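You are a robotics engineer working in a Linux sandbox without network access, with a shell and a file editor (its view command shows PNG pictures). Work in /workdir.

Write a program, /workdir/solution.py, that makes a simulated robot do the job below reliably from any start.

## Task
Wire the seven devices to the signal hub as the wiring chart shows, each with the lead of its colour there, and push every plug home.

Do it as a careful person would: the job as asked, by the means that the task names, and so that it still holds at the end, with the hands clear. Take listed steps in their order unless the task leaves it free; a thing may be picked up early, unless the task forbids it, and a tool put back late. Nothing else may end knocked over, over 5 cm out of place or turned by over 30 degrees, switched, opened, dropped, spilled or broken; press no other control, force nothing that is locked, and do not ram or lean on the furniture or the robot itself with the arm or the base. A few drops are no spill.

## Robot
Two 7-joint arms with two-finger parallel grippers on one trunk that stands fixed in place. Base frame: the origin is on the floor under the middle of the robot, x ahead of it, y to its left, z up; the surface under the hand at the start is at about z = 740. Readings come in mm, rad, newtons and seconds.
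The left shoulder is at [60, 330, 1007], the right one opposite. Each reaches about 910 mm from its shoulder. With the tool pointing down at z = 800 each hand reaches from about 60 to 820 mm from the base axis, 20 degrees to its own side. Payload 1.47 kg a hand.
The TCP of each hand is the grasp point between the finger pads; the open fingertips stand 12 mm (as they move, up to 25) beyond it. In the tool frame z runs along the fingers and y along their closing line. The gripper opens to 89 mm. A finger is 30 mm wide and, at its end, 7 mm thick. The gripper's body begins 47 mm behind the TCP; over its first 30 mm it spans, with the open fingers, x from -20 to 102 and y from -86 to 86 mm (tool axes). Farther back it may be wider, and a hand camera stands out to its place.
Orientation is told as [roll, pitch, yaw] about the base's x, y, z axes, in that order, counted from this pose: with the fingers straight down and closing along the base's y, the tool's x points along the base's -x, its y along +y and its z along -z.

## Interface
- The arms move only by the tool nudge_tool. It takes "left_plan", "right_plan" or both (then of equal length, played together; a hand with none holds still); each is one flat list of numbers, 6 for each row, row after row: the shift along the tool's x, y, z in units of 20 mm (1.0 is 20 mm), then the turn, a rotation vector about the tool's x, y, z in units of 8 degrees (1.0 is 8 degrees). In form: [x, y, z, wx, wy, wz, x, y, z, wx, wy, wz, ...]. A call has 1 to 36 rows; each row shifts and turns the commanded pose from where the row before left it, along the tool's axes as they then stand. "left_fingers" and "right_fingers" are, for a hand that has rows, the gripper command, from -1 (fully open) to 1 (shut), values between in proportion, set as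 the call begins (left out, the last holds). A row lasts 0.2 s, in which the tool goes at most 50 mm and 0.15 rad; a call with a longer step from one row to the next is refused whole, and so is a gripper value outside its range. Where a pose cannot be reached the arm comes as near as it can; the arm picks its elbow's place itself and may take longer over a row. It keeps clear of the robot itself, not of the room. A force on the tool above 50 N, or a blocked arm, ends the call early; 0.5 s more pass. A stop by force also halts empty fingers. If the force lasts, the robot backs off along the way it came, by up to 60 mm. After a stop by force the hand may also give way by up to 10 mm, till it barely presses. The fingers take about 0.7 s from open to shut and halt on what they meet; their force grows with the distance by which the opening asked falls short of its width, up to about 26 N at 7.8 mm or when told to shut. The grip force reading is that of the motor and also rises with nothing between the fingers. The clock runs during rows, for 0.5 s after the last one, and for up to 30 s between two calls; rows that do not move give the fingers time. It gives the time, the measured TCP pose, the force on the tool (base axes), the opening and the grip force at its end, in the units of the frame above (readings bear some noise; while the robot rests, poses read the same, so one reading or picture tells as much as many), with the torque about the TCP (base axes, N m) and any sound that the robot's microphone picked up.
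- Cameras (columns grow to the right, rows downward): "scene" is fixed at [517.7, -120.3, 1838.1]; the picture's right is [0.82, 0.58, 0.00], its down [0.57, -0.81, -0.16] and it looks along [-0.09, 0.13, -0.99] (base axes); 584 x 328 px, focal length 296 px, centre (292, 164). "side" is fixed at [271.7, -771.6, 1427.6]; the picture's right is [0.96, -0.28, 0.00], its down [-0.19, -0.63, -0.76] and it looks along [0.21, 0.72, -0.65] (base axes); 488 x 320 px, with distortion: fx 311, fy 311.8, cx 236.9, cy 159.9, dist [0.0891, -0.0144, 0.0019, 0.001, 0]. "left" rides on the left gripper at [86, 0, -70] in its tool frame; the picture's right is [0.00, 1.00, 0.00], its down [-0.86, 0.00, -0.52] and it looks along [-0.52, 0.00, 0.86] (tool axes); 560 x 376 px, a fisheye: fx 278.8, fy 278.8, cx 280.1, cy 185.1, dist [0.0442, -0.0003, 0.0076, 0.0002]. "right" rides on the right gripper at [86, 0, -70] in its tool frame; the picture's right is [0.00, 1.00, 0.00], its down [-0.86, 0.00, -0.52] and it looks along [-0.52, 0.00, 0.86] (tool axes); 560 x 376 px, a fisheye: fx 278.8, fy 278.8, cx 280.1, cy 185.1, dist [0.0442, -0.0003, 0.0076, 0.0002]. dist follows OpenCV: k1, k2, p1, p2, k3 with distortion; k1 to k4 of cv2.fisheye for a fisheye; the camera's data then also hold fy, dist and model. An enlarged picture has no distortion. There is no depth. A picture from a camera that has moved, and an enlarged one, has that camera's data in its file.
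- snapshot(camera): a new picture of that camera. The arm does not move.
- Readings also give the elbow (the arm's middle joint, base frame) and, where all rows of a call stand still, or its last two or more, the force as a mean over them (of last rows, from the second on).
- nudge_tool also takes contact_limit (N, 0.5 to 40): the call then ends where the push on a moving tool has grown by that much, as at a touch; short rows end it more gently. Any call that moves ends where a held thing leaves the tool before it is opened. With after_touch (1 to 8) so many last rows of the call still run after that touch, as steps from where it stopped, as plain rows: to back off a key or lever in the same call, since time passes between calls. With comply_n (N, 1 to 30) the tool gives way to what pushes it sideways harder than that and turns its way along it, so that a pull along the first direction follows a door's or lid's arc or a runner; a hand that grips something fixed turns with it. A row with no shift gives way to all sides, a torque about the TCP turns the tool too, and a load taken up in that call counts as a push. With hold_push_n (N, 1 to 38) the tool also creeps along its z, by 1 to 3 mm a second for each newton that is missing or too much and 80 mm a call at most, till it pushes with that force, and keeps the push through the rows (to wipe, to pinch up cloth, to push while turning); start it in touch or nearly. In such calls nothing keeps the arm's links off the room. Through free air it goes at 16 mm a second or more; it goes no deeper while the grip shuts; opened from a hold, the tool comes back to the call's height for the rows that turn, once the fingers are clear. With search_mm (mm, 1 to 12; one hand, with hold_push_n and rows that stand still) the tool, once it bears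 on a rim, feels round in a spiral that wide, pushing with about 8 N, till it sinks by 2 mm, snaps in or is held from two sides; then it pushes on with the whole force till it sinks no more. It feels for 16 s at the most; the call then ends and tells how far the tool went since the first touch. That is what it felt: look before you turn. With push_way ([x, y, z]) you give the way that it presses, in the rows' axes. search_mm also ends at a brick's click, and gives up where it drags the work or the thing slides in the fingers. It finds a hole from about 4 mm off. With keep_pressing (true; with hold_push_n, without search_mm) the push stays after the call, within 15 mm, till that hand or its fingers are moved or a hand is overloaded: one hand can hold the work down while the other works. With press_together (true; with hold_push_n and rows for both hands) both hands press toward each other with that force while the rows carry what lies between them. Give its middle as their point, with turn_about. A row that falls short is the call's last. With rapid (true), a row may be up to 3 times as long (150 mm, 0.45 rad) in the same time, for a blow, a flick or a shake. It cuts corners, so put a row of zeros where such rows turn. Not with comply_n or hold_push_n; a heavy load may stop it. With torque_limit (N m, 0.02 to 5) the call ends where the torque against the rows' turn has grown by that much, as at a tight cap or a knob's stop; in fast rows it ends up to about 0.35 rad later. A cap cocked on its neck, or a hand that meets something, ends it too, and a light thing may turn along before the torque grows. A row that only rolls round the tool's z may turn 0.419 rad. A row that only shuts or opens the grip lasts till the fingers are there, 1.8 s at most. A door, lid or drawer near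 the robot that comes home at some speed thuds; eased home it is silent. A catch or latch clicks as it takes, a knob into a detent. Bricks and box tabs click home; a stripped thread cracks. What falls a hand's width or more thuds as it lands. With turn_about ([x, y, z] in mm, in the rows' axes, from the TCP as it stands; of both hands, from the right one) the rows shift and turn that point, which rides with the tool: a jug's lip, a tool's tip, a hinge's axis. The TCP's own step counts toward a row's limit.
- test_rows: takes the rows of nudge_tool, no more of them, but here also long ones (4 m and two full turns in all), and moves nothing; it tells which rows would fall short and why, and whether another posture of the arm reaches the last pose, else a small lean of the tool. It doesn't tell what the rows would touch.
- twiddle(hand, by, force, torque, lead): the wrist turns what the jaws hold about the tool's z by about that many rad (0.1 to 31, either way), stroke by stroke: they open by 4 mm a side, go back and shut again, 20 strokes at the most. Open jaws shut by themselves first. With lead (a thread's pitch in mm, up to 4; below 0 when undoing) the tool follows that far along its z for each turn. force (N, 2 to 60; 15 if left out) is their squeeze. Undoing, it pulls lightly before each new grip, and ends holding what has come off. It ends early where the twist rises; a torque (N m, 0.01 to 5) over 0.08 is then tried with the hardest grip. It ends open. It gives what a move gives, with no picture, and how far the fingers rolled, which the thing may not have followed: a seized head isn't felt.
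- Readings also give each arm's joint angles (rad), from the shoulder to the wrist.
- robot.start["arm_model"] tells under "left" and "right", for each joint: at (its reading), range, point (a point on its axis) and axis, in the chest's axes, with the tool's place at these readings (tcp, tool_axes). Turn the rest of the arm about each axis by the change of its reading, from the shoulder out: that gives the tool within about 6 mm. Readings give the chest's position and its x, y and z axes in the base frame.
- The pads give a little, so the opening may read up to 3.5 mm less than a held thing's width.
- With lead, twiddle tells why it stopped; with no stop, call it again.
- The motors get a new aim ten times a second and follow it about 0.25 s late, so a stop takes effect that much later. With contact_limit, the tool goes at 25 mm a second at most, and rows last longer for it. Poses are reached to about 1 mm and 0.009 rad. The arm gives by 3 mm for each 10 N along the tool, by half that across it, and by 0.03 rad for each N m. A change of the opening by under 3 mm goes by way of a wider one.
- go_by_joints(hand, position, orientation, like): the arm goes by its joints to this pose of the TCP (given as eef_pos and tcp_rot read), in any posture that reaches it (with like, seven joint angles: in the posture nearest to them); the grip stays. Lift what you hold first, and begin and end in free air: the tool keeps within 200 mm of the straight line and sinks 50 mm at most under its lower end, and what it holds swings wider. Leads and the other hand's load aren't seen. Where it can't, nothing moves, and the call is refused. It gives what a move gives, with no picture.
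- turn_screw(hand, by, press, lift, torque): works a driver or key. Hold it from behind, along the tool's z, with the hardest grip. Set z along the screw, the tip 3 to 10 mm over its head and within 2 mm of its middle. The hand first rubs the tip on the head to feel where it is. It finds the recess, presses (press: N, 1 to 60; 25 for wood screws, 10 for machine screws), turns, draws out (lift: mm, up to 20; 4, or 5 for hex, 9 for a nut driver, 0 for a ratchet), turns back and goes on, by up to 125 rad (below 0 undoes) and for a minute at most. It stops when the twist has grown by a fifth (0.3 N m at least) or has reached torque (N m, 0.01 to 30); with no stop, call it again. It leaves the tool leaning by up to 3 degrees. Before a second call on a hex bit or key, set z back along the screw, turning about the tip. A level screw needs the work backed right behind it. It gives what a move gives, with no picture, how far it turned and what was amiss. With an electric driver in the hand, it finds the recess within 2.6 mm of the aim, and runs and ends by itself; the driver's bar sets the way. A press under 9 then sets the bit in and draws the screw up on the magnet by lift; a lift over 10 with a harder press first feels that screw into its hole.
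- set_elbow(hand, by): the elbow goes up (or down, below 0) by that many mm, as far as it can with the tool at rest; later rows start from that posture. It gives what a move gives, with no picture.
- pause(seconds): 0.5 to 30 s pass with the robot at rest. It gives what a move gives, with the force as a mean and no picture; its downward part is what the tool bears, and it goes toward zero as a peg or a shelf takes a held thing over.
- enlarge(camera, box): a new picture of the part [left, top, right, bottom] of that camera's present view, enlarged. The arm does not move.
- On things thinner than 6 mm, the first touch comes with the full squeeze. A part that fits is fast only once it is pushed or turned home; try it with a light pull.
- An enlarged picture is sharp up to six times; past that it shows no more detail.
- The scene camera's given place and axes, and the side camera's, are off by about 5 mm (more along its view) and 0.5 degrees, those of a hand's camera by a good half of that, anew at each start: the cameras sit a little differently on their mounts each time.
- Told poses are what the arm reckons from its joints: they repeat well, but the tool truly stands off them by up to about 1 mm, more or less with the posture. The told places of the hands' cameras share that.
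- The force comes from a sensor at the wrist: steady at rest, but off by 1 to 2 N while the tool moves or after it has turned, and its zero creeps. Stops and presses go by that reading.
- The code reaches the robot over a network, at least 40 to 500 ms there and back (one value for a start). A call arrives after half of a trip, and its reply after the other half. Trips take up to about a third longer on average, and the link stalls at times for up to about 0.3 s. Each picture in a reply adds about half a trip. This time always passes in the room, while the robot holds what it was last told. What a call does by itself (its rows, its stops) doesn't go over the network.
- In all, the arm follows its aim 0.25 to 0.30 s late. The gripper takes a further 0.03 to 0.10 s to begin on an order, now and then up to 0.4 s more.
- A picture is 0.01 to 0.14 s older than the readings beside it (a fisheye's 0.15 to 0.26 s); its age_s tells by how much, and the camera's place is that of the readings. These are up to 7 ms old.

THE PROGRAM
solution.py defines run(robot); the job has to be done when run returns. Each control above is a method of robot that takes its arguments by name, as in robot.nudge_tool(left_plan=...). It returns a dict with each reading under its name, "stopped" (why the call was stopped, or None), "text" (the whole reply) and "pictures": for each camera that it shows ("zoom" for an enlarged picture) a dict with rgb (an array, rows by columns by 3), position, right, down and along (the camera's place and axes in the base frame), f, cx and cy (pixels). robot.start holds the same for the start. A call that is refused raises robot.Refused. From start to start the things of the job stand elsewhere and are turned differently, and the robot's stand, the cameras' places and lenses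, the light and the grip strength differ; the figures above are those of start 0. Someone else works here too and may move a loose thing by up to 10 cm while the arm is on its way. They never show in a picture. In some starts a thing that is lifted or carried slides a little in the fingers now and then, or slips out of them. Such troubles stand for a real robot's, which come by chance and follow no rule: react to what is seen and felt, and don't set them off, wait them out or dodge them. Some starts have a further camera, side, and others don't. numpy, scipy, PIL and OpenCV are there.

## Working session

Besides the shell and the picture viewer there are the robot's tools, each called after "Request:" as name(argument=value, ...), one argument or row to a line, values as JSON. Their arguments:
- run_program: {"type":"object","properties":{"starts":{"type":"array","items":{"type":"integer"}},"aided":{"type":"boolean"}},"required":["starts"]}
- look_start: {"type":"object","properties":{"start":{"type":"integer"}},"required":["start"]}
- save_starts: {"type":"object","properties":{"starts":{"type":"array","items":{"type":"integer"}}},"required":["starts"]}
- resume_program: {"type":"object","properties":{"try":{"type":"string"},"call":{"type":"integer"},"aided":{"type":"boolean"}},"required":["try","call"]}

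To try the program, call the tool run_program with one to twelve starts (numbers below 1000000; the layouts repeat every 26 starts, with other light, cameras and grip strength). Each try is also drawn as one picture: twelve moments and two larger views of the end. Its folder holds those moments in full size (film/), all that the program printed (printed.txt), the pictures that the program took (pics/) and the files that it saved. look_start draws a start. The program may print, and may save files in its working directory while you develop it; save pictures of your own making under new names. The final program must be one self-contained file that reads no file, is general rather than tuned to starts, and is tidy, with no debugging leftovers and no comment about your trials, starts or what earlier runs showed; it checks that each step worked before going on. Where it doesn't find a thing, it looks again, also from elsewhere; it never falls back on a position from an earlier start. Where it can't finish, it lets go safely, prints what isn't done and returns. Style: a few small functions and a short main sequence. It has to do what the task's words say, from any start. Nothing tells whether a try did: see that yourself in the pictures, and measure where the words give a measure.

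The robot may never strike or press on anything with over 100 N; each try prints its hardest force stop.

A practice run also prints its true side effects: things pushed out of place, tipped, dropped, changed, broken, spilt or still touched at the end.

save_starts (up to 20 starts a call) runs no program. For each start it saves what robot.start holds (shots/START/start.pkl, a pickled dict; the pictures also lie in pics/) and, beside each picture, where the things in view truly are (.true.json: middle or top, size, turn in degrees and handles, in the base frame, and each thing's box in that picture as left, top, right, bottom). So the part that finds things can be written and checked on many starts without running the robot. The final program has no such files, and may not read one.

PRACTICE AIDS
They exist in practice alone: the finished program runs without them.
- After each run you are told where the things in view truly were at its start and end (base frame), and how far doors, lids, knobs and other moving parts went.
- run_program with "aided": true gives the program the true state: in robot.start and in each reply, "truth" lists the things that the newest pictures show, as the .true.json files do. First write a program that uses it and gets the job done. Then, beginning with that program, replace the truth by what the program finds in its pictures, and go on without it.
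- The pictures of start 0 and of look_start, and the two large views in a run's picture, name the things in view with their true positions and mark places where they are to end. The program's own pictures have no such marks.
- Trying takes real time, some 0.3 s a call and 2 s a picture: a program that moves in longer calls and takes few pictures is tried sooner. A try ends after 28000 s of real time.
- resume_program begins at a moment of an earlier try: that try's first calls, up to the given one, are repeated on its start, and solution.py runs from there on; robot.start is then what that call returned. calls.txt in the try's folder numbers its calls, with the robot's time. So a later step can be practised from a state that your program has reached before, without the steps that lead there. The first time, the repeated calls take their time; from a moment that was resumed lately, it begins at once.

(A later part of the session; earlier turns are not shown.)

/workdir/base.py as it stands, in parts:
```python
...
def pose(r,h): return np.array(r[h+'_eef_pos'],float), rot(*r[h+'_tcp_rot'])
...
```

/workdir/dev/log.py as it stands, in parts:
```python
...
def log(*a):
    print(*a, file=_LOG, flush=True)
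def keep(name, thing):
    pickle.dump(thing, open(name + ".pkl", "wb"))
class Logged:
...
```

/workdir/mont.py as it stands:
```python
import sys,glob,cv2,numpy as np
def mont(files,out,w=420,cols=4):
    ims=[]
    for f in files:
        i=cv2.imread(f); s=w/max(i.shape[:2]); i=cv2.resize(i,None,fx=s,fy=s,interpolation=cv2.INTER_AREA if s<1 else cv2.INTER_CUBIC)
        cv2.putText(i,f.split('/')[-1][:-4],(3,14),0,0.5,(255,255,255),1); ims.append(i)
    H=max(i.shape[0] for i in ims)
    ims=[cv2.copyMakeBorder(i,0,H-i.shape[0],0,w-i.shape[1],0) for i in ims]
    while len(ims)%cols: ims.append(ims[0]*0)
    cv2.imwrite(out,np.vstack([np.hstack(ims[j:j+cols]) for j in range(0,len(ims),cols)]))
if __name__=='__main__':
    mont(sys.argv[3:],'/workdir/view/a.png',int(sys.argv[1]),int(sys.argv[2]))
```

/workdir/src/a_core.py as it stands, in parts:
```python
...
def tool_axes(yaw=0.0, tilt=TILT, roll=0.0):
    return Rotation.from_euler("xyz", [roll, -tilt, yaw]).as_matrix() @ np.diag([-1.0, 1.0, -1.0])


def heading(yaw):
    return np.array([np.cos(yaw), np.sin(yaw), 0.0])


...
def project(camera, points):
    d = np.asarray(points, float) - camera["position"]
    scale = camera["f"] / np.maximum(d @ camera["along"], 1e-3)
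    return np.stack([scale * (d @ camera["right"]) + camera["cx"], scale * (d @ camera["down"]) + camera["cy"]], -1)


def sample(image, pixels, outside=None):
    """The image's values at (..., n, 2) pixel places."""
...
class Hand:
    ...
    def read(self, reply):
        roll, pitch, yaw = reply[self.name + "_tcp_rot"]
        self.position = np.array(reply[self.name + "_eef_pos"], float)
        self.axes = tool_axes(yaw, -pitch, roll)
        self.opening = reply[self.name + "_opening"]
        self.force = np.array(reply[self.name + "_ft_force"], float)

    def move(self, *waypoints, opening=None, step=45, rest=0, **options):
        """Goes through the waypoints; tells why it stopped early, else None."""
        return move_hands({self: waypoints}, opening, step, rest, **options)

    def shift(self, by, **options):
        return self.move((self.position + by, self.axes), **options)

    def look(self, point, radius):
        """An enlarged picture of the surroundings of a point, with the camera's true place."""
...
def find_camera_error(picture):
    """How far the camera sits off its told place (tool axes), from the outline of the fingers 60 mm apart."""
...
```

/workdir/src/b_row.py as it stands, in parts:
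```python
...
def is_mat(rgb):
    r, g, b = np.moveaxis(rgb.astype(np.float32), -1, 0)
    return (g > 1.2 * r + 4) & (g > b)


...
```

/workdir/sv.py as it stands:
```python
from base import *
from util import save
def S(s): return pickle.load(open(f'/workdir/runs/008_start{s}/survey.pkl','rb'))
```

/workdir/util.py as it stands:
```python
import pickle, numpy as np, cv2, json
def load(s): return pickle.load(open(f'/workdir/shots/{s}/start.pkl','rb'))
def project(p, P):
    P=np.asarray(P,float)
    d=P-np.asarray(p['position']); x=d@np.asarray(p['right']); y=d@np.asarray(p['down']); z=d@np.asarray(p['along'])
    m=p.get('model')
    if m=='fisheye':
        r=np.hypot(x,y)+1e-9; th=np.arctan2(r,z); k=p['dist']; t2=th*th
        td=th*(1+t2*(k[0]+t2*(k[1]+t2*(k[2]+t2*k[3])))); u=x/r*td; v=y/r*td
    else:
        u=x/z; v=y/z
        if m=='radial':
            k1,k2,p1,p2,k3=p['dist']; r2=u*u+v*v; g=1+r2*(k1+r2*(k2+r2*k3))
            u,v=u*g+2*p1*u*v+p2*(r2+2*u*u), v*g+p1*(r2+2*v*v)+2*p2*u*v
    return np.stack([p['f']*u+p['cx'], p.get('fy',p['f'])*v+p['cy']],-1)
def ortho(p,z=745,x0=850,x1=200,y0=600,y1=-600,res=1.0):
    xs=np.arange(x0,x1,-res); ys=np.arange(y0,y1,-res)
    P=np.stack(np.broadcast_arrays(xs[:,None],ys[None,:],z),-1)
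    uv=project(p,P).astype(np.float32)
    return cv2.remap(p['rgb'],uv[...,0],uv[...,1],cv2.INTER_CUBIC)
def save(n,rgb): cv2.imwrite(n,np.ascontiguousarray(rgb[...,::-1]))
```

```bash
cd /workdir; grep -E "TRY|PUSH|PULL|offset|heard|sound" runs/010_start4/log.txt | cut -c1-250; sed -n 1,8p runs/010_start4/log.txt | cut -c1-250;  python3 mont.py 560 3 $(ls runs/010_start4/pics/*zoom.png | tail -4)
```

```text
offset [-1.3  0.  22.6]
TRY 6 0 start err [-0.1 -0.1  0.6] depth [-2.   5.5  0.1] [-1.1 -0.2  0. ] stopped in row 2 (left hand): the force on the tool changed by as much as was asked; the commanded pose now lies on the row's line, as far along as the tool got
TRY 3 0 start err [-0.  -0.6 -0.1] depth [-1.9  2.  -0.8] [-0.5  0.  -0.4] stopped in row 2 (left hand): the force on the tool changed by as much as was asked; the commanded pose now lies on the row's line, as far along as the tool got
TRY 2 0 start err [ 0.4 -0.5  0.4] depth [-1.8 -0.5  0.4] [ 0.2 -0.2 -0.4] stopped in row 2 (left hand): the force on the tool changed by as much as was asked; the commanded pose now lies on the row's line, as far along as the tool got
TRY -3 0 start err [-0.1  0.9 -0.7] depth [-1.9 -3.1 -0.1] [-0.3  0.  -0.1] stopped in row 1 (left hand): the force on the tool changed by as much as was asked; the commanded pose now lies on the row's line, as far along as the tool got
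TRY -2 0 start err [ 0.1 -0.2 -0.4] depth [-1.2 -0.7 -0. ] [-0.2  2.5  1.4] stopped in row 2 (left hand): the force on the tool changed by as much as was asked; the commanded pose now lies on the row's line, as far along as the tool got
TRY 0 3 start err [-0.1  0.5 -0.4] depth [-1.8  0.3  3.4] [-0.1 -0.3 -0.1] stopped in row 2 (left hand): the force on the tool changed by as much as was asked; the commanded pose now lies on the row's line, as far along as the tool got
TRY 0 2 start err [-0.8  0.2 -0.9] depth [-1.6 -0.7  0.9] [-0.7  0.  -0.2] stopped in row 2 (left hand): the force on the tool changed by as much as was asked; the commanded pose now lies on the row's line, as far along as the tool got
TRY 0 -3 start err [ 0.2  0.9 -0.3] depth [-1.6  0.2 -4.4] [-0.3 -0.2 -0.4] stopped in row 2 (left hand): the force on the tool changed by as much as was asked; the commanded pose now lies on the row's line, as far along as the tool got
TRY 0 -2 start err [ 0.2  0.4 -0.1] depth [-1.6 -0.5 -2.7] [-0.2  0.  -0.3] stopped in row 2 (left hand): the force on the tool changed by as much as was asked; the commanded pose now lies on the row's line, as far along as the tool got
TRY 0 0 start err [ 0.1 -0.2  0.2] depth [-1.5 -0.3  0.6] [-0.4  0.3 -0.6] stopped in row 1 (left hand): the force on the tool changed by as much as was asked; the commanded pose now lies on the row's line, as far along as the tool got
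PUSH [ 2.1 -0.4  0.9] [-4.6 -0.2  1.8] None
PUSH [ 3.1 -0.6  1. ] [-6.3  0.7  2.3] None
PUSH [ 4.  -0.5  1.1] [-8.9  0.9  2.9] None
PUSH [ 4.6 -0.4  1.1] [-10.7   1.3   3.5] None
   #46 t75 l rows3 {} at [602.9, 326.8, 796.0] [0.007, -0.161, -0.002] F[-7.9, 1.0, 3.0] op14.8  ['heard: snap']
PUSH [ 7.  -0.6  0.8] [-7.9  1.   3. ] None
PUSH [ 8.4 -0.6  1. ] [-9.   0.5  3.3] None
PUSH [ 8.4 -0.6  1. ] [-10.5   0.8   3.8] None
PUSH [ 8.6 -0.7  1.1] [-16.2   1.9   6. ] None
PUSH [ 8.6 -0.7  1.2] [-18.5   1.7   6.8] None
PUSH [ 8.9 -0.8  1.1] [-23.1   2.8   8.6] None
PUSH [ 9.5 -0.6  1.1] [-25.    2.8   9. ] None
PULL [ 9.5 -0.6  1.1] [-23.8   3.2   9. ] None
PULL [ 9.4 -0.5  1. ] [-20.4   1.9   7.5] None
PULL [ 9.4 -0.5  0.9] [-18.    1.9   6.9] None
PULL [ 9.3 -0.5  0.9] [-16.    1.8   6. ] None
PULL [ 9.2 -0.5  0.8] [-12.7   0.8   4.3] None
PULL [ 9.2 -0.5  0.7] [-10.5   1.    3.5] None
PULL [ 9.1 -0.5  0.7] [-8.3  1.   2.8] None
PULL [ 9.  -0.4  0.6] [-3.7 -0.5 -0.2] None
PULL [ 9.  -0.4  0.6] [-2.1 -0.8 -1.7] None
PULL [ 9.  -0.4  0.6] [-2.3 -0.8 -1.7] None
   #1 t20 l rows8 {'left_fingers': 0.42} at [523.0, 324.0, 839.5] [0.007, -0.168, -0.047] F[0.1, -0.3, 0.1] op26.0  
   #2 enlarge {'camera': 'left', 'box': [193, 95, 363, 265]}
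   #3 t21 l rows3 {} at [543.4, 322.2, 781.1] [-0.001, -0.173, -0.054] F[0.2, -0.5, -0.1] op26.0  
   #4 t23 l rows1 {'contact_limit': 4} at [543.0, 323.4, 769.5] [-0.001, -0.173, -0.054] F[0.0, 0.0, -0.4] op26.0  
   #5 t24 l rows3 {'left_fingers': 1.0} at [542.9, 323.3, 769.5] [-0.001, -0.173, -0.054] F[0.0, -0.1, -0.4] op14.8  
offset [-1.3  0.  22.6]
   #6 t25 l rows2 {} at [542.8, 323.1, 818.9] [-0.001, -0.173, -0.054] F[-0.2, 0.1, -0.4] op15.1  
   #7 t27 l rows4 {} at [551.5, 327.7, 799.6] [0.002, -0.167, -0.002] F[0.0, 0.1, -0.3] op15.1  
```

View /workdir/view/a.png

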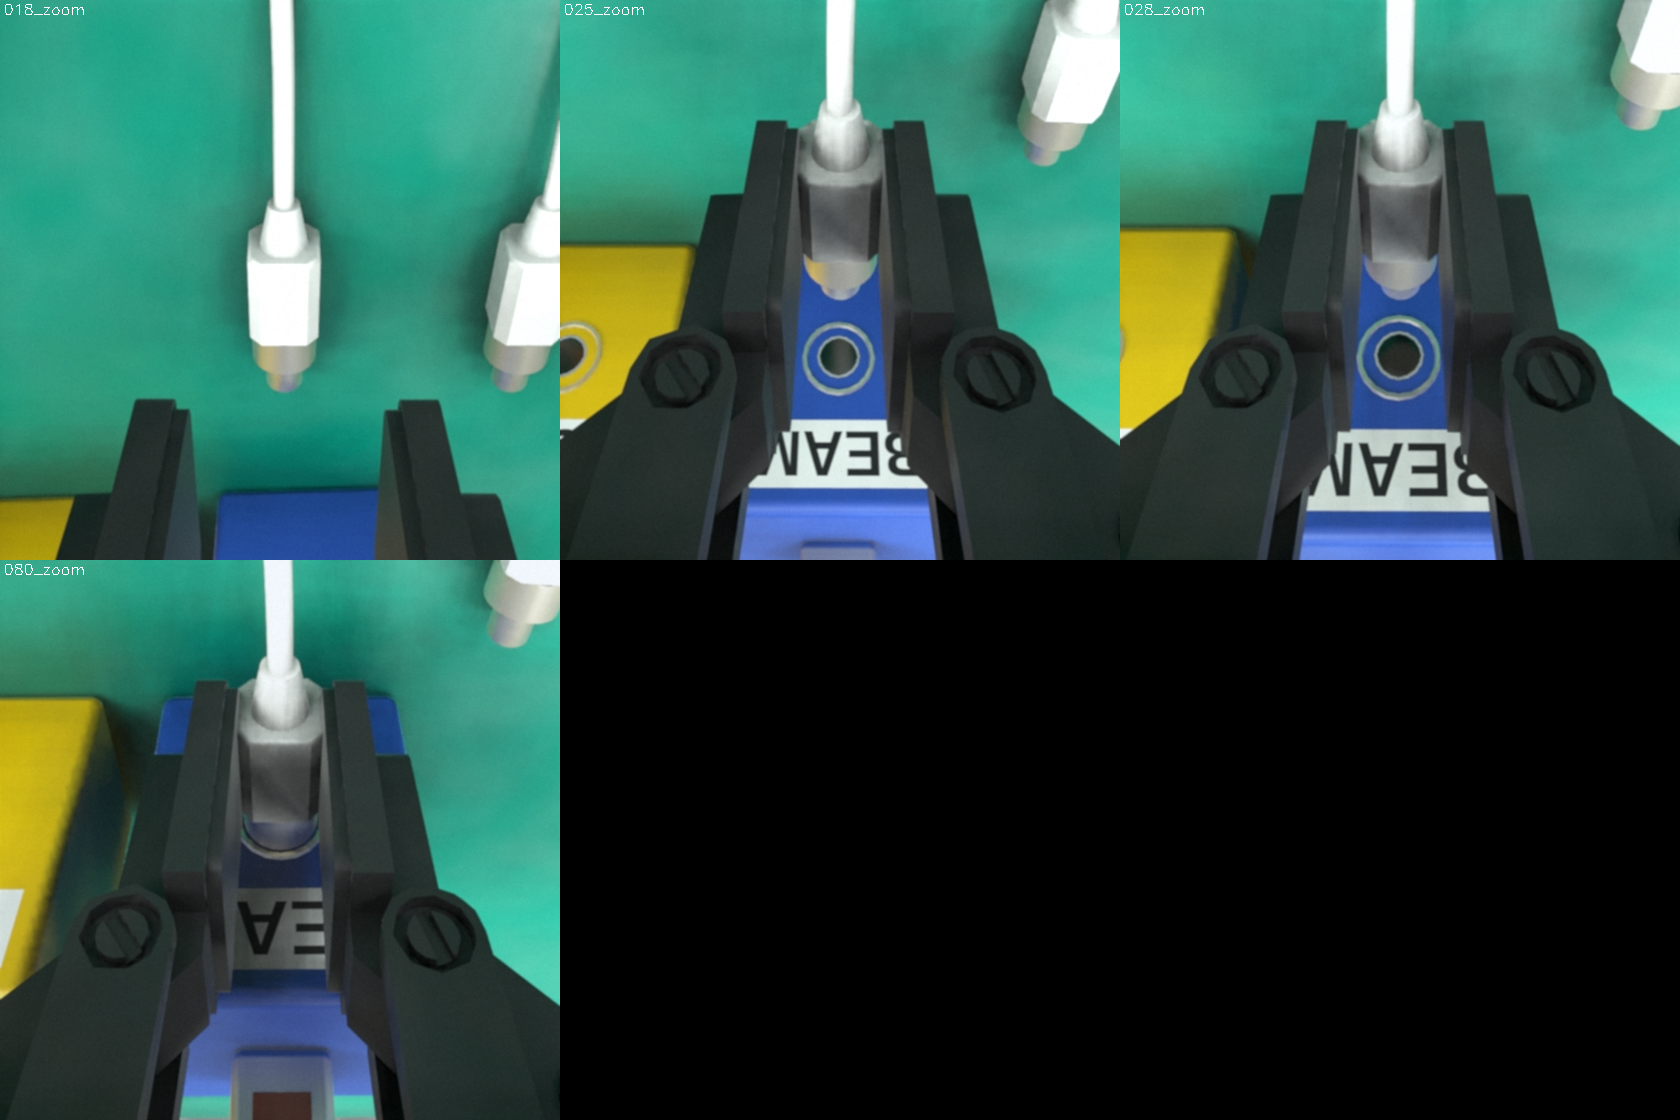

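```bash
cd /workdir; sed -n 18,25p runs/010_start4/calls.txt; cat > dev/e3.py <<'E'

def run(robot):
    robot = Logged(robot)
    L, R = hands = Hand(robot, "left"), Hand(robot, "right")
    L.camera_error = np.array([-1.8, 0, 4.3]); R.camera_error = np.array([-0.7, 1.7, -5.3])
    h = L
    off = np.array([-1.3, 0, 22.6])
    axes = tool_axes()
    socket = np.array([630.5, 327.0, 773.9])
    def at(gap, dy=0, dz=0):
        return socket + np.array([-31 - gap, dy, dz]) - axes @ off, axes
    for dy, dz in [(3.5, 0), (2.5, 0), (-2.5, 0), (0, 2.5), (0, -2.5), (1.5, 0), (-1.5, 0), (0, 1.5), (0, -1.5), (0, 0)]:
        h.move(at(4, dy, dz), rest=2)
        p0 = h.position.copy()
        stop = h.shift(20 * X, contact_limit=18, rest=2)
        log("TRY", dy, dz, "start err", p0 - at(4, dy, dz)[0], "depth", h.position - at(0)[0], h.force, stop)
        if h.position[0] - at(0)[0][0] > 6:
            for k in range(10):
                stop = h.shift(-3.0 * X, rest=1)
                log("PULL", h.position - at(0)[0], h.force, stop)
                if h.position[0] - at(0)[0][0] < 0: break
            keep(f"hand_{robot.n}", (h.look(h.position + h.axes @ (off - 15 * X), 50), h.position, h.axes, off))
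            if h.force[0] > 10: break
        h.shift(-(h.position[0] - p0[0]) * X)
E
cat src/a_core.py src/b_row.py dev/log.py dev/e3.py > solution.py
```

```text
18 24.2 s nudge_tool
19 25.4 s nudge_tool
20 27.0 s nudge_tool
21 27.3 s enlarge
22 29.0 s nudge_tool
23 29.2 s enlarge
24 30.7 s nudge_tool
25 32.0 s nudge_tool
```

Request:
resume_program(
  try="010_start4",
  call=22,
)

```text
start 4: the program ran to its end; ended at 116 s after 71 calls; force stops 0; side effects: ww white b is still touched; picture: runs/011_start4/film.png
truly, at the start (base frame, mm): white lead middle [417.0, 356.0, 743.0]; white plug middle [555.0, 376.0, 747.0], turned -93.0 degrees; white plug middle [553.0, 322.0, 747.0], turned -93.0 degrees; orange lead middle [412.0, 241.0, 743.0]; orange plug middle [551.0, 228.0, 747.0], turned -107.0 degrees; orange plug middle [536.0, 176.0, 747.0], turned -107.0 degrees; black lead middle [421.0, 149.0, 743.0]; black plug middle [559.0, 130.0, 747.0], turned -109.0 degrees; black plug middle [542.0, 79.0, 747.0], turned -109.0 degrees; yellow lead middle [385.0, 38.0, 743.0]; yellow plug middle [524.0, 31.0, 747.0], turned -104.0 degrees; yellow plug middle [512.0, -21.0, 747.0], turned -104.0 degrees; grey lead middle [442.0, -106.0, 743.0]; grey plug middle [581.0, -89.0, 747.0], turned -94.0 degrees; grey plug middle [577.0, -142.0, 747.0], turned -94.0 degrees; blue lead middle [358.0, -235.0, 743.0]
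truly, at the end (base frame, mm): white lead middle [461.0, 340.0, 748.0]; white plug middle [593.0, 376.0, 748.0], turned -92.0 degrees; white plug middle [598.0, 327.0, 774.0], turned -90.0 degrees; orange lead middle [412.0, 241.0, 743.0]; orange plug middle [551.0, 228.0, 747.0], turned -107.0 degrees; orange plug middle [536.0, 176.0, 747.0], turned -107.0 degrees; black lead middle [421.0, 149.0, 743.0]; black plug middle [559.0, 130.0, 747.0], turned -109.0 degrees; black plug middle [542.0, 79.0, 747.0], turned -109.0 degrees; yellow lead middle [385.0, 38.0, 743.0]; yellow plug middle [524.0, 31.0, 747.0], turned -104.0 degrees; yellow plug middle [512.0, -21.0, 747.0], turned -104.0 degrees; grey lead middle [442.0, -106.0, 743.0]; grey plug middle [581.0, -89.0, 747.0], turned -94.0 degrees; grey plug middle [577.0, -142.0, 747.0], turned -94.0 degrees; blue lead middle [358.0, -235.0, 743.0]
```

```bash
cd /workdir; grep -E "TRY|PUSH|PULL|offset|heard|sound" runs/011_start4/log.txt | sed 's/stopped in row/stop/; s/: the force on the tool changed.*got//' | cut -c1-200;  python3 mont.py 400 4 $(ls runs/011_start4/pics/*zoom.png | tail -8)
```

```text
TRY 3.5 0 start err [-0.1  0.3 -0.1] depth [ 0.1  2.9 -0.3] [-0.3 -0.2  0.2] stop 1 (left hand)
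TRY 2.5 0 start err [0.7 0.1 0.4] depth [ 0.5  0.1 -0.1] [-0.7 -3.1 -0.2] stop 1 (left hand)
TRY -2.5 0 start err [ 0.  -0.7 -0.7] depth [ 0.4 -3.6 -1.5] [-1.1 -0.2 -0.4] stop 1 (left hand)
   #11 t44 l rows3 {'contact_limit': 18} at [604.7, 326.7, 796.3] [0.011, -0.159, -0.005] F[-13.0, 0.8, 1.4] op15.1  ['heard: snap']
TRY 0 2.5 start err [ 0.2 -0.4 -0.6] depth [10.3 -0.3  0.3] [-13.    0.8   1.4] None
PULL [10.2 -0.3  0.1] [-4.4 -0.3 -1.9] None
PULL [10.1 -0.2  0. ] [ 1.  -0.9 -5.1] None
PULL [ 9.7  0.  -0.3] [ 7.9 -1.3 -8. ] None
PULL [ 6.2 -0.1 -0.1] [ 7.9 -1.1 -7.8] None
   #16 t50 l rows2 {} at [595.1, 326.8, 796.3] [0.005, -0.167, -0.002] F[-0.2, -0.1, -4.4] op14.8  ['heard: pop']
PULL [ 0.7 -0.2  0.3] [-0.2 -0.1 -4.4] None
PULL [-2.3 -0.2  2.3] [-0.2 -0.1  0.3] None
TRY 0 -2.5 start err [-0.3  0.5 -0.7] depth [ 1.1  0.1 -3.5] [ 0.5 -0.3 -0.4] stop 1 (left hand)
   #24 t60 l rows3 {'contact_limit': 18} at [606.1, 327.1, 795.2] [0.0, -0.16, 0.001] F[-8.9, -1.2, 2.3] op15.1  ['heard: snap']
TRY 1.5 0 start err [-0.2  0.1  0.3] depth [11.7  0.1 -0.8] [-8.9 -1.2  2.3] None
PULL [11.6  0.1 -0.9] [-2.5 -2.5 -0.6] None
PULL [11.4  0.2 -1.1] [ 5.4 -3.  -3.7] None
PULL [ 9.1  0.2 -1.4] [ 8.  -2.9 -4.8] None
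PULL [ 4.9  0.2 -1.3] [ 3.1 -2.9 -3.4] None
   #29 t66 l rows2 {} at [595.3, 328.8, 795.8] [0.0, -0.171, 0.005] F[0.2, 0.0, -0.1] op15.1  ['heard: pop']
PULL [ 0.9  1.8 -0.2] [ 0.2  0.  -0.1] None
PULL [-2.5  1.4 -0.1] [-0.3  0.  -0.4] None
   #34 t72 l rows3 {'contact_limit': 18} at [606.2, 326.6, 795.2] [0.003, -0.162, 0.007] F[-8.5, 1.7, 2.0] op14.8  ['heard: snap']
TRY -1.5 0 start err [-0.8 -0.1  0.6] depth [11.8 -0.4 -0.8] [-8.5  1.7  2. ] None
PULL [11.7 -0.3 -0.9] [-1.1  1.4 -2. ] None
PULL [11.4 -0.2 -1.1] [ 6.8  1.5 -5.3] None
PULL [ 9.5 -0.3 -1.2] [ 8.   1.1 -5.8] None
   #38 t77 l rows2 {} at [597.7, 326.5, 795.0] [0.004, -0.171, 0.004] F[0.3, 2.7, -2.6] op14.8  ['heard: pop']
PULL [ 3.3 -0.5 -1. ] [ 0.3  2.7 -2.6] None
PULL [-0.1 -1.9  0.4] [ 0.  -0.1 -0.2] None
   #43 t83 l rows3 {'contact_limit': 18} at [606.2, 326.7, 795.9] [0.002, -0.161, -0.002] F[-8.7, 0.7, -0.3] op15.1  ['heard: snap']
TRY 0 1.5 start err [ 0.4 -0.7  0.2] depth [11.8 -0.3 -0.1] [-8.7  0.7 -0.3] None
PULL [11.7 -0.3 -0.2] [-3.   0.7 -3.5] None
PULL [11.6 -0.2 -0.4] [ 6.2 -1.  -7.1] None
PULL [ 9.8 -0.3 -0.4] [ 8.  -0.4 -7. ] None
PULL [ 4.2  0.  -0.4] [ 0.8  0.1 -4.7] None
   #48 t89 l rows2 {} at [595.1, 326.7, 798.2] [0.002, -0.175, 0.0] F[-0.1, -0.3, -0.5] op14.8  ['heard: pop']
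PULL [ 0.7 -0.3  2.2] [-0.1 -0.3 -0.5] None
PULL [-2.2 -0.1  1.6] [ 0.   0.2 -0.7] None
   #53 t95 l rows3 {'contact_limit': 18} at [606.3, 326.8, 795.5] [-0.002, -0.159, 0.0] F[-9.3, 0.9, 5.2] op14.8  ['heard: snap']
TRY 0 -1.5 start err [-0.4  0.1  0.3] depth [11.9 -0.2 -0.5] [-9.3  0.9  5.2] None
PULL [11.8 -0.1 -0.6] [-3.4 -0.3  2.8] None
PULL [11.6 -0.1 -0.8] [ 4.4 -1.   0.4] None
PULL [ 9.6  0.  -1.1] [ 7.5 -1.4 -1.4] None
   #57 t100 l rows2 {} at [598.2, 327.0, 795.0] [-0.002, -0.166, 0.0] F[0.5, -0.6, 0.3] op14.8  ['heard: pop']
PULL [ 3.8  0.  -1. ] [ 0.5 -0.6  0.3] None
PULL [ 0.2 -0.2 -1.7] [-0.3 -0.2 -0.4] None
PULL [-2.4 -0.1 -1.2] [-0.5 -0.2 -0.5] None
   #63 t107 l rows3 {'contact_limit': 18} at [606.4, 326.9, 795.4] [0.004, -0.162, -0.002] F[-9.1, 0.3, 1.7] op14.8  ['heard: snap']
TRY 0 0 start err [-0.5 -0.7 -0.6] depth [12.  -0.1 -0.6] [-9.1  0.3  1.7] None
PULL [11.9 -0.1 -0.7] [-3.2  0.2 -0.6] None
PULL [11.7  0.  -0.9] [ 5.6 -1.6 -4.8] None
PULL [ 9.3 -0.1 -1. ] [ 6.9 -1.3 -5.4] None
PULL [ 5.2 -0.1 -1.2] [ 3.1 -1.1 -4.2] None
   #68 t113 l rows2 {} at [595.0, 326.8, 795.8] [0.002, -0.174, 0.0] F[-0.1, 0.1, -0.3] op14.8  ['heard: pop']
PULL [ 0.6 -0.2 -0.2] [-0.1  0.1 -0.3] None
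PULL [-2.9 -0.1 -0.5] [ 0.  -0.2 -0.5] None
```

View /workdir/view/a.png

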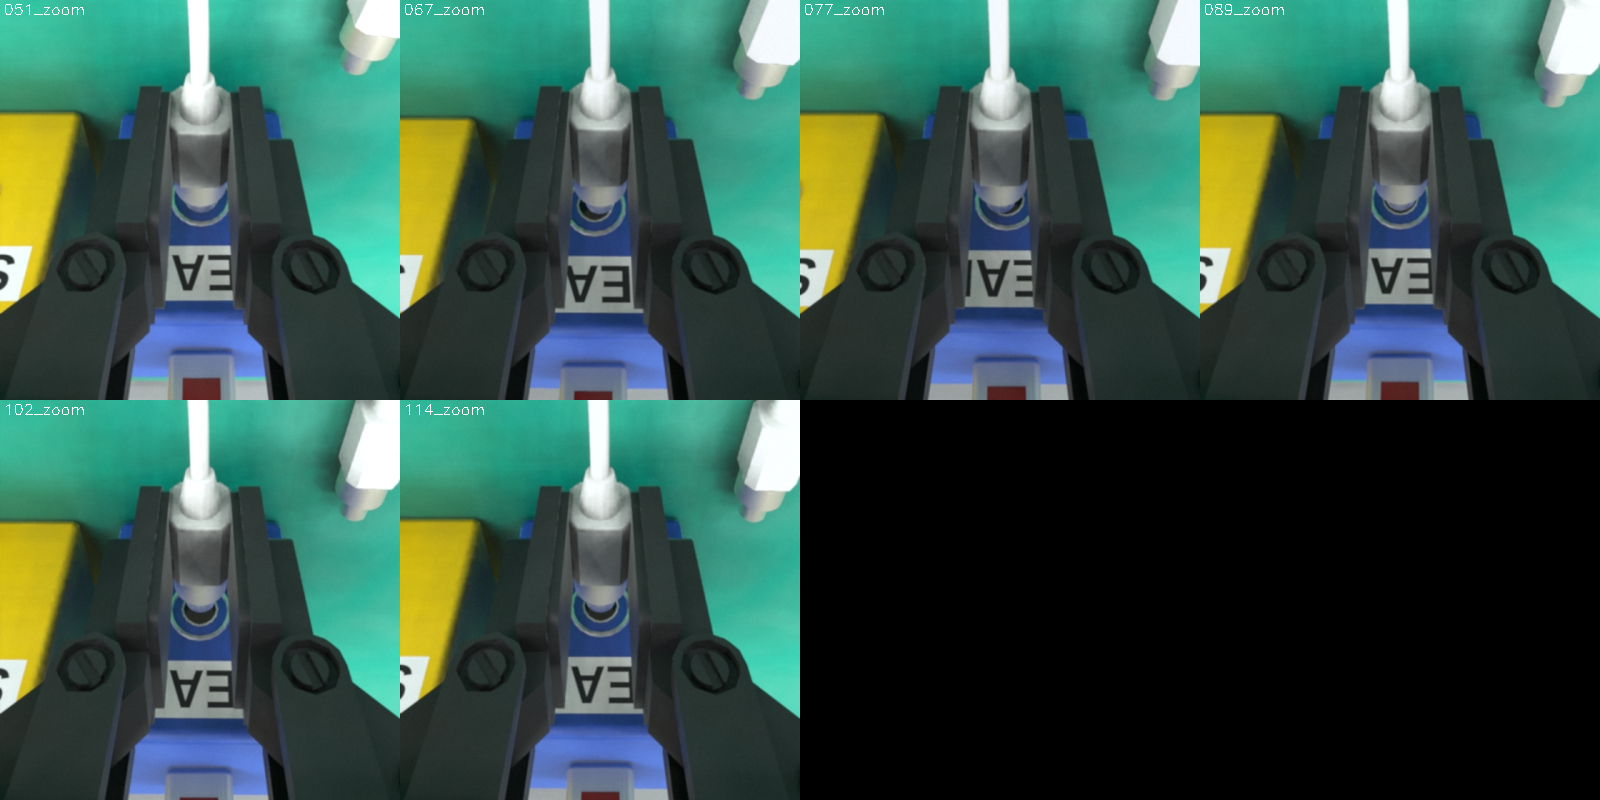

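```bash
cd /workdir; cat > truth.py <<'E'
import json,glob,numpy as np
def plugs(s):
    out={}
    for f in glob.glob(f'/workdir/shots/{s}/pics/*.true.json'):
        for t in json.load(open(f))['things']:
            if t['name'].endswith('plug'):
                out[(t['name'],tuple(t['centre']))]=t
    res=[]
    for (n,c),t in out.items():
        yaw=np.radians(t['yaw']+90); d=np.array([np.cos(yaw),np.sin(yaw),0])
        res.append((n.split()[0],np.array(c)-5*d,yaw))
    return res
E
cat > t3.py <<'E'
exec(open('src/a_core.py').read()+open('src/b_row.py').read())
from sv import S,pose
import truth
np.set_printoptions(suppress=True,linewidth=200,precision=2)
st={}
for s in range(12):
    D=S(s); e={h:find_camera_error(D['fing_'+h])[0] for h in ('left','right')}
    for h in ('left','right'):
        c=dict(D['over_'+h]); c['position']=c['position']+pose(c['state'],h)[1]@e[h]
        rgb=c['rgb']; m=is_mat(rgb); mat=np.median(rgb[m],0)
        row={}
        for n,p,yaw in truth.plugs(s):
            if abs(p[1]-c['position'][1])>230: continue
            uv=project(c,(p+[0,0,4]+np.linspace(-6,6,5)[:,None]*heading(yaw)))
            v=sample(rgb,uv).mean(0)
            u=uv[2].astype(int); loc=rgb[max(u[1]-30,0):u[1]+30,max(u[0]-30,0):u[0]+30]; lm=np.median(loc[is_mat(loc)],0)
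            st.setdefault(n,[]).append(np.r_[v,lm,mat]); row[n]=v.round()
        print(s,h,len(truth.plugs(s)),mat,{k[:3]:tuple(int(x) for x in v) for k,v in row.items()})
for n,v in st.items():
    v=np.array(v); r=v[:,:3]/v[:,7:8]; l=v[:,:3]/v[:,4:5]
    print(n,len(v),'glob',r.mean(0),r.std(0),r.min(0),r.max(0),'loc',l.mean(0),l.std(0))
E
python3 t3.py
```

```text
0 left 10 [ 38. 117.  94.] {'whi': (222, 212, 202), 'ora': (221, 115, 43), 'bla': (45, 44, 43)}
0 right 10 [ 32. 104.  85.] {'yel': (175, 145, 38), 'gre': (117, 118, 119)}
1 left 10 [ 36. 120. 100.] {'whi': (207, 209, 209), 'ora': (204, 114, 46), 'bla': (43, 44, 45)}
1 right 10 [ 47. 138. 112.] {'yel': (233, 191, 43), 'gre': (159, 160, 160)}
2 left 10 [ 48. 145. 116.] {'whi': (243, 239, 229), 'ora': (247, 142, 53), 'bla': (52, 51, 50), 'yel': (217, 179, 42)}
2 right 10 [ 44. 134. 108.] {'gre': (144, 143, 141)}
3 left 10 [ 37. 122. 102.] {'whi': (221, 222, 219), 'ora': (196, 108, 42), 'bla': (50, 50, 49)}
3 right 10 [ 37. 117. 100.] {'bla': (48, 49, 49), 'yel': (197, 165, 39), 'gre': (134, 137, 143)}
4 left 10 [ 55. 171. 145.] {'whi': (255, 255, 255), 'ora': (255, 157, 61), 'bla': (63, 67, 67)}
4 right 10 [ 47. 146. 120.] {'yel': (231, 202, 53), 'gre': (146, 153, 152)}
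5 left 10 [ 51. 147. 114.] {'whi': (255, 251, 232), 'ora': (255, 141, 47), 'bla': (63, 59, 56)}
5 right 10 [ 48. 129.  97.] {'yel': (228, 172, 37), 'gre': (154, 141, 132)}
6 left 10 [ 38. 123. 103.] {'whi': (217, 219, 218), 'ora': (208, 115, 40), 'bla': (49, 50, 51)}
6 right 10 [ 40. 127. 107.] {'yel': (211, 178, 43), 'gre': (129, 133, 139)}
7 left 10 [ 52. 160. 127.] {'whi': (255, 255, 255), 'ora': (254, 152, 54), 'bla': (59, 60, 56), 'yel': (243, 203, 42)}
7 right 10 [ 50. 147. 113.] {'yel': (224, 186, 44), 'gre': (154, 156, 147)}
8 left 10 [ 53. 168. 144.] {'whi': (255, 254, 255), 'ora': (254, 164, 76)}
8 right 10 [ 51. 145. 119.] {'bla': (77, 75, 72), 'yel': (242, 194, 47), 'gre': (166, 161, 162)}
9 left 10 [ 49. 152. 122.] {'whi': (249, 247, 239), 'ora': (242, 139, 52)}
9 right 10 [ 45. 142. 114.] {'bla': (66, 68, 66), 'yel': (222, 194, 45), 'gre': (153, 160, 158)}
10 left 10 [ 42. 134. 112.] {'whi': (234, 235, 231), 'ora': (224, 120, 41), 'bla': (55, 55, 56)}
10 right 10 [ 42. 127. 112.] {'yel': (206, 172, 48), 'gre': (144, 146, 158)}
11 left 10 [ 45. 141. 121.] {'whi': (238, 243, 245), 'ora': (234, 135, 52), 'bla': (51, 54, 56), 'yel': (205, 176, 44)}
11 right 10 [ 44. 132. 113.] {'gre': (150, 151, 159)}
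white 24 glob [1.69 1.69 1.65] [0.11 0.11 0.1 ] [1.49 1.49 1.49] [1.92 1.83 1.79] loc [1.82 1.81 1.78] [0.15 0.14 0.13]
orange 24 glob [1.66 0.95 0.36] [0.1  0.03 0.04] [1.49 0.88 0.31] [1.92 1.01 0.45] loc [1.92 1.1  0.42] [0.12 0.03 0.04]
black 20 glob [0.4  0.4  0.39] [0.04 0.04 0.04] [0.35 0.35 0.34] [0.53 0.52 0.5 ] loc [0.47 0.47 0.47] [0.04 0.03 0.03]
yellow 18 glob [1.63 1.35 0.32] [0.09 0.06 0.03] [1.45 1.24 0.26] [1.77 1.45 0.38] loc [1.91 1.58 0.38] [0.13 0.07 0.03]
grey 24 glob [1.11 1.12 1.13] [0.05 0.04 0.07] [1.   1.05 1.  ] [1.21 1.18 1.27] loc [1.3  1.31 1.31] [0.06 0.04 0.07]
```

```bash
cd /workdir; cat > src/d_leads.py <<'E'


# ---------------------------------------------------------------- the leads on the mat

MAT = np.array([0.32, 1.0, 0.83])
COLOURS = dict(white=(1.7, 1.7, 1.7), grey=(1.05, 1.05, 1.05), black=(0.36, 0.36, 0.36), red=(1.4, 0.36, 0.32),
               orange=(1.66, 0.93, 0.36), yellow=(1.63, 1.35, 0.32), blue=(0.36, 0.62, 1.35))
MAT_SHADES = [MAT, 0.5 * MAT, MAT + 0.3]


@dataclass
class Plug:
    lead: str
    centre: np.ndarray
    yaw: float
    score: float


def classify(rgb):
    """For each pixel, how likely it is of each lead's colour, and that it is mat."""
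    rgb = rgb.astype(np.float32)
    light = np.median(rgb[is_mat(rgb)], 0) / MAT
    shades = np.log(np.array([*COLOURS.values(), *MAT_SHADES], np.float32) + 0.1)
    difference = np.log(rgb / light + 0.1).astype(np.float32)[:, :, None] - shades
    cost = difference.var(-1) / 0.08 ** 2 + (difference.mean(-1) / 0.2) ** 2
    weight = np.exp(np.min(cost, -1, keepdims=True) - cost)
    weight /= weight.sum(-1, keepdims=True)
    return {**dict(zip(COLOURS, np.moveaxis(weight, -1, 0))), "mat": weight[..., len(COLOURS):].sum(-1)}
E
cat > t4.py <<'E'
exec(open('src/a_core.py').read()+open('src/b_row.py').read()+open('src/d_leads.py').read())
from sv import S,pose
from util import save
import time
pal=np.array([(255,255,255),(150,150,150),(0,0,0),(255,0,0),(255,130,0),(255,255,0),(0,80,255),(30,110,90)],np.float32)
ims=[]
for s in (0,2,5,8):
    D=S(s)
    for h in ('left','right'):
        t=time.time(); c=D['over_'+h]; k=classify(c['rgb'])
        ims.append((np.stack(list(k.values()),-1)@pal).astype(np.uint8)[:400])
print(time.time()-t)
save('view/a.png',np.vstack([np.hstack(ims[i:i+3]) for i in (0,3)]))
E
python3 t4.py
```

```text
0.33273839950561523
```

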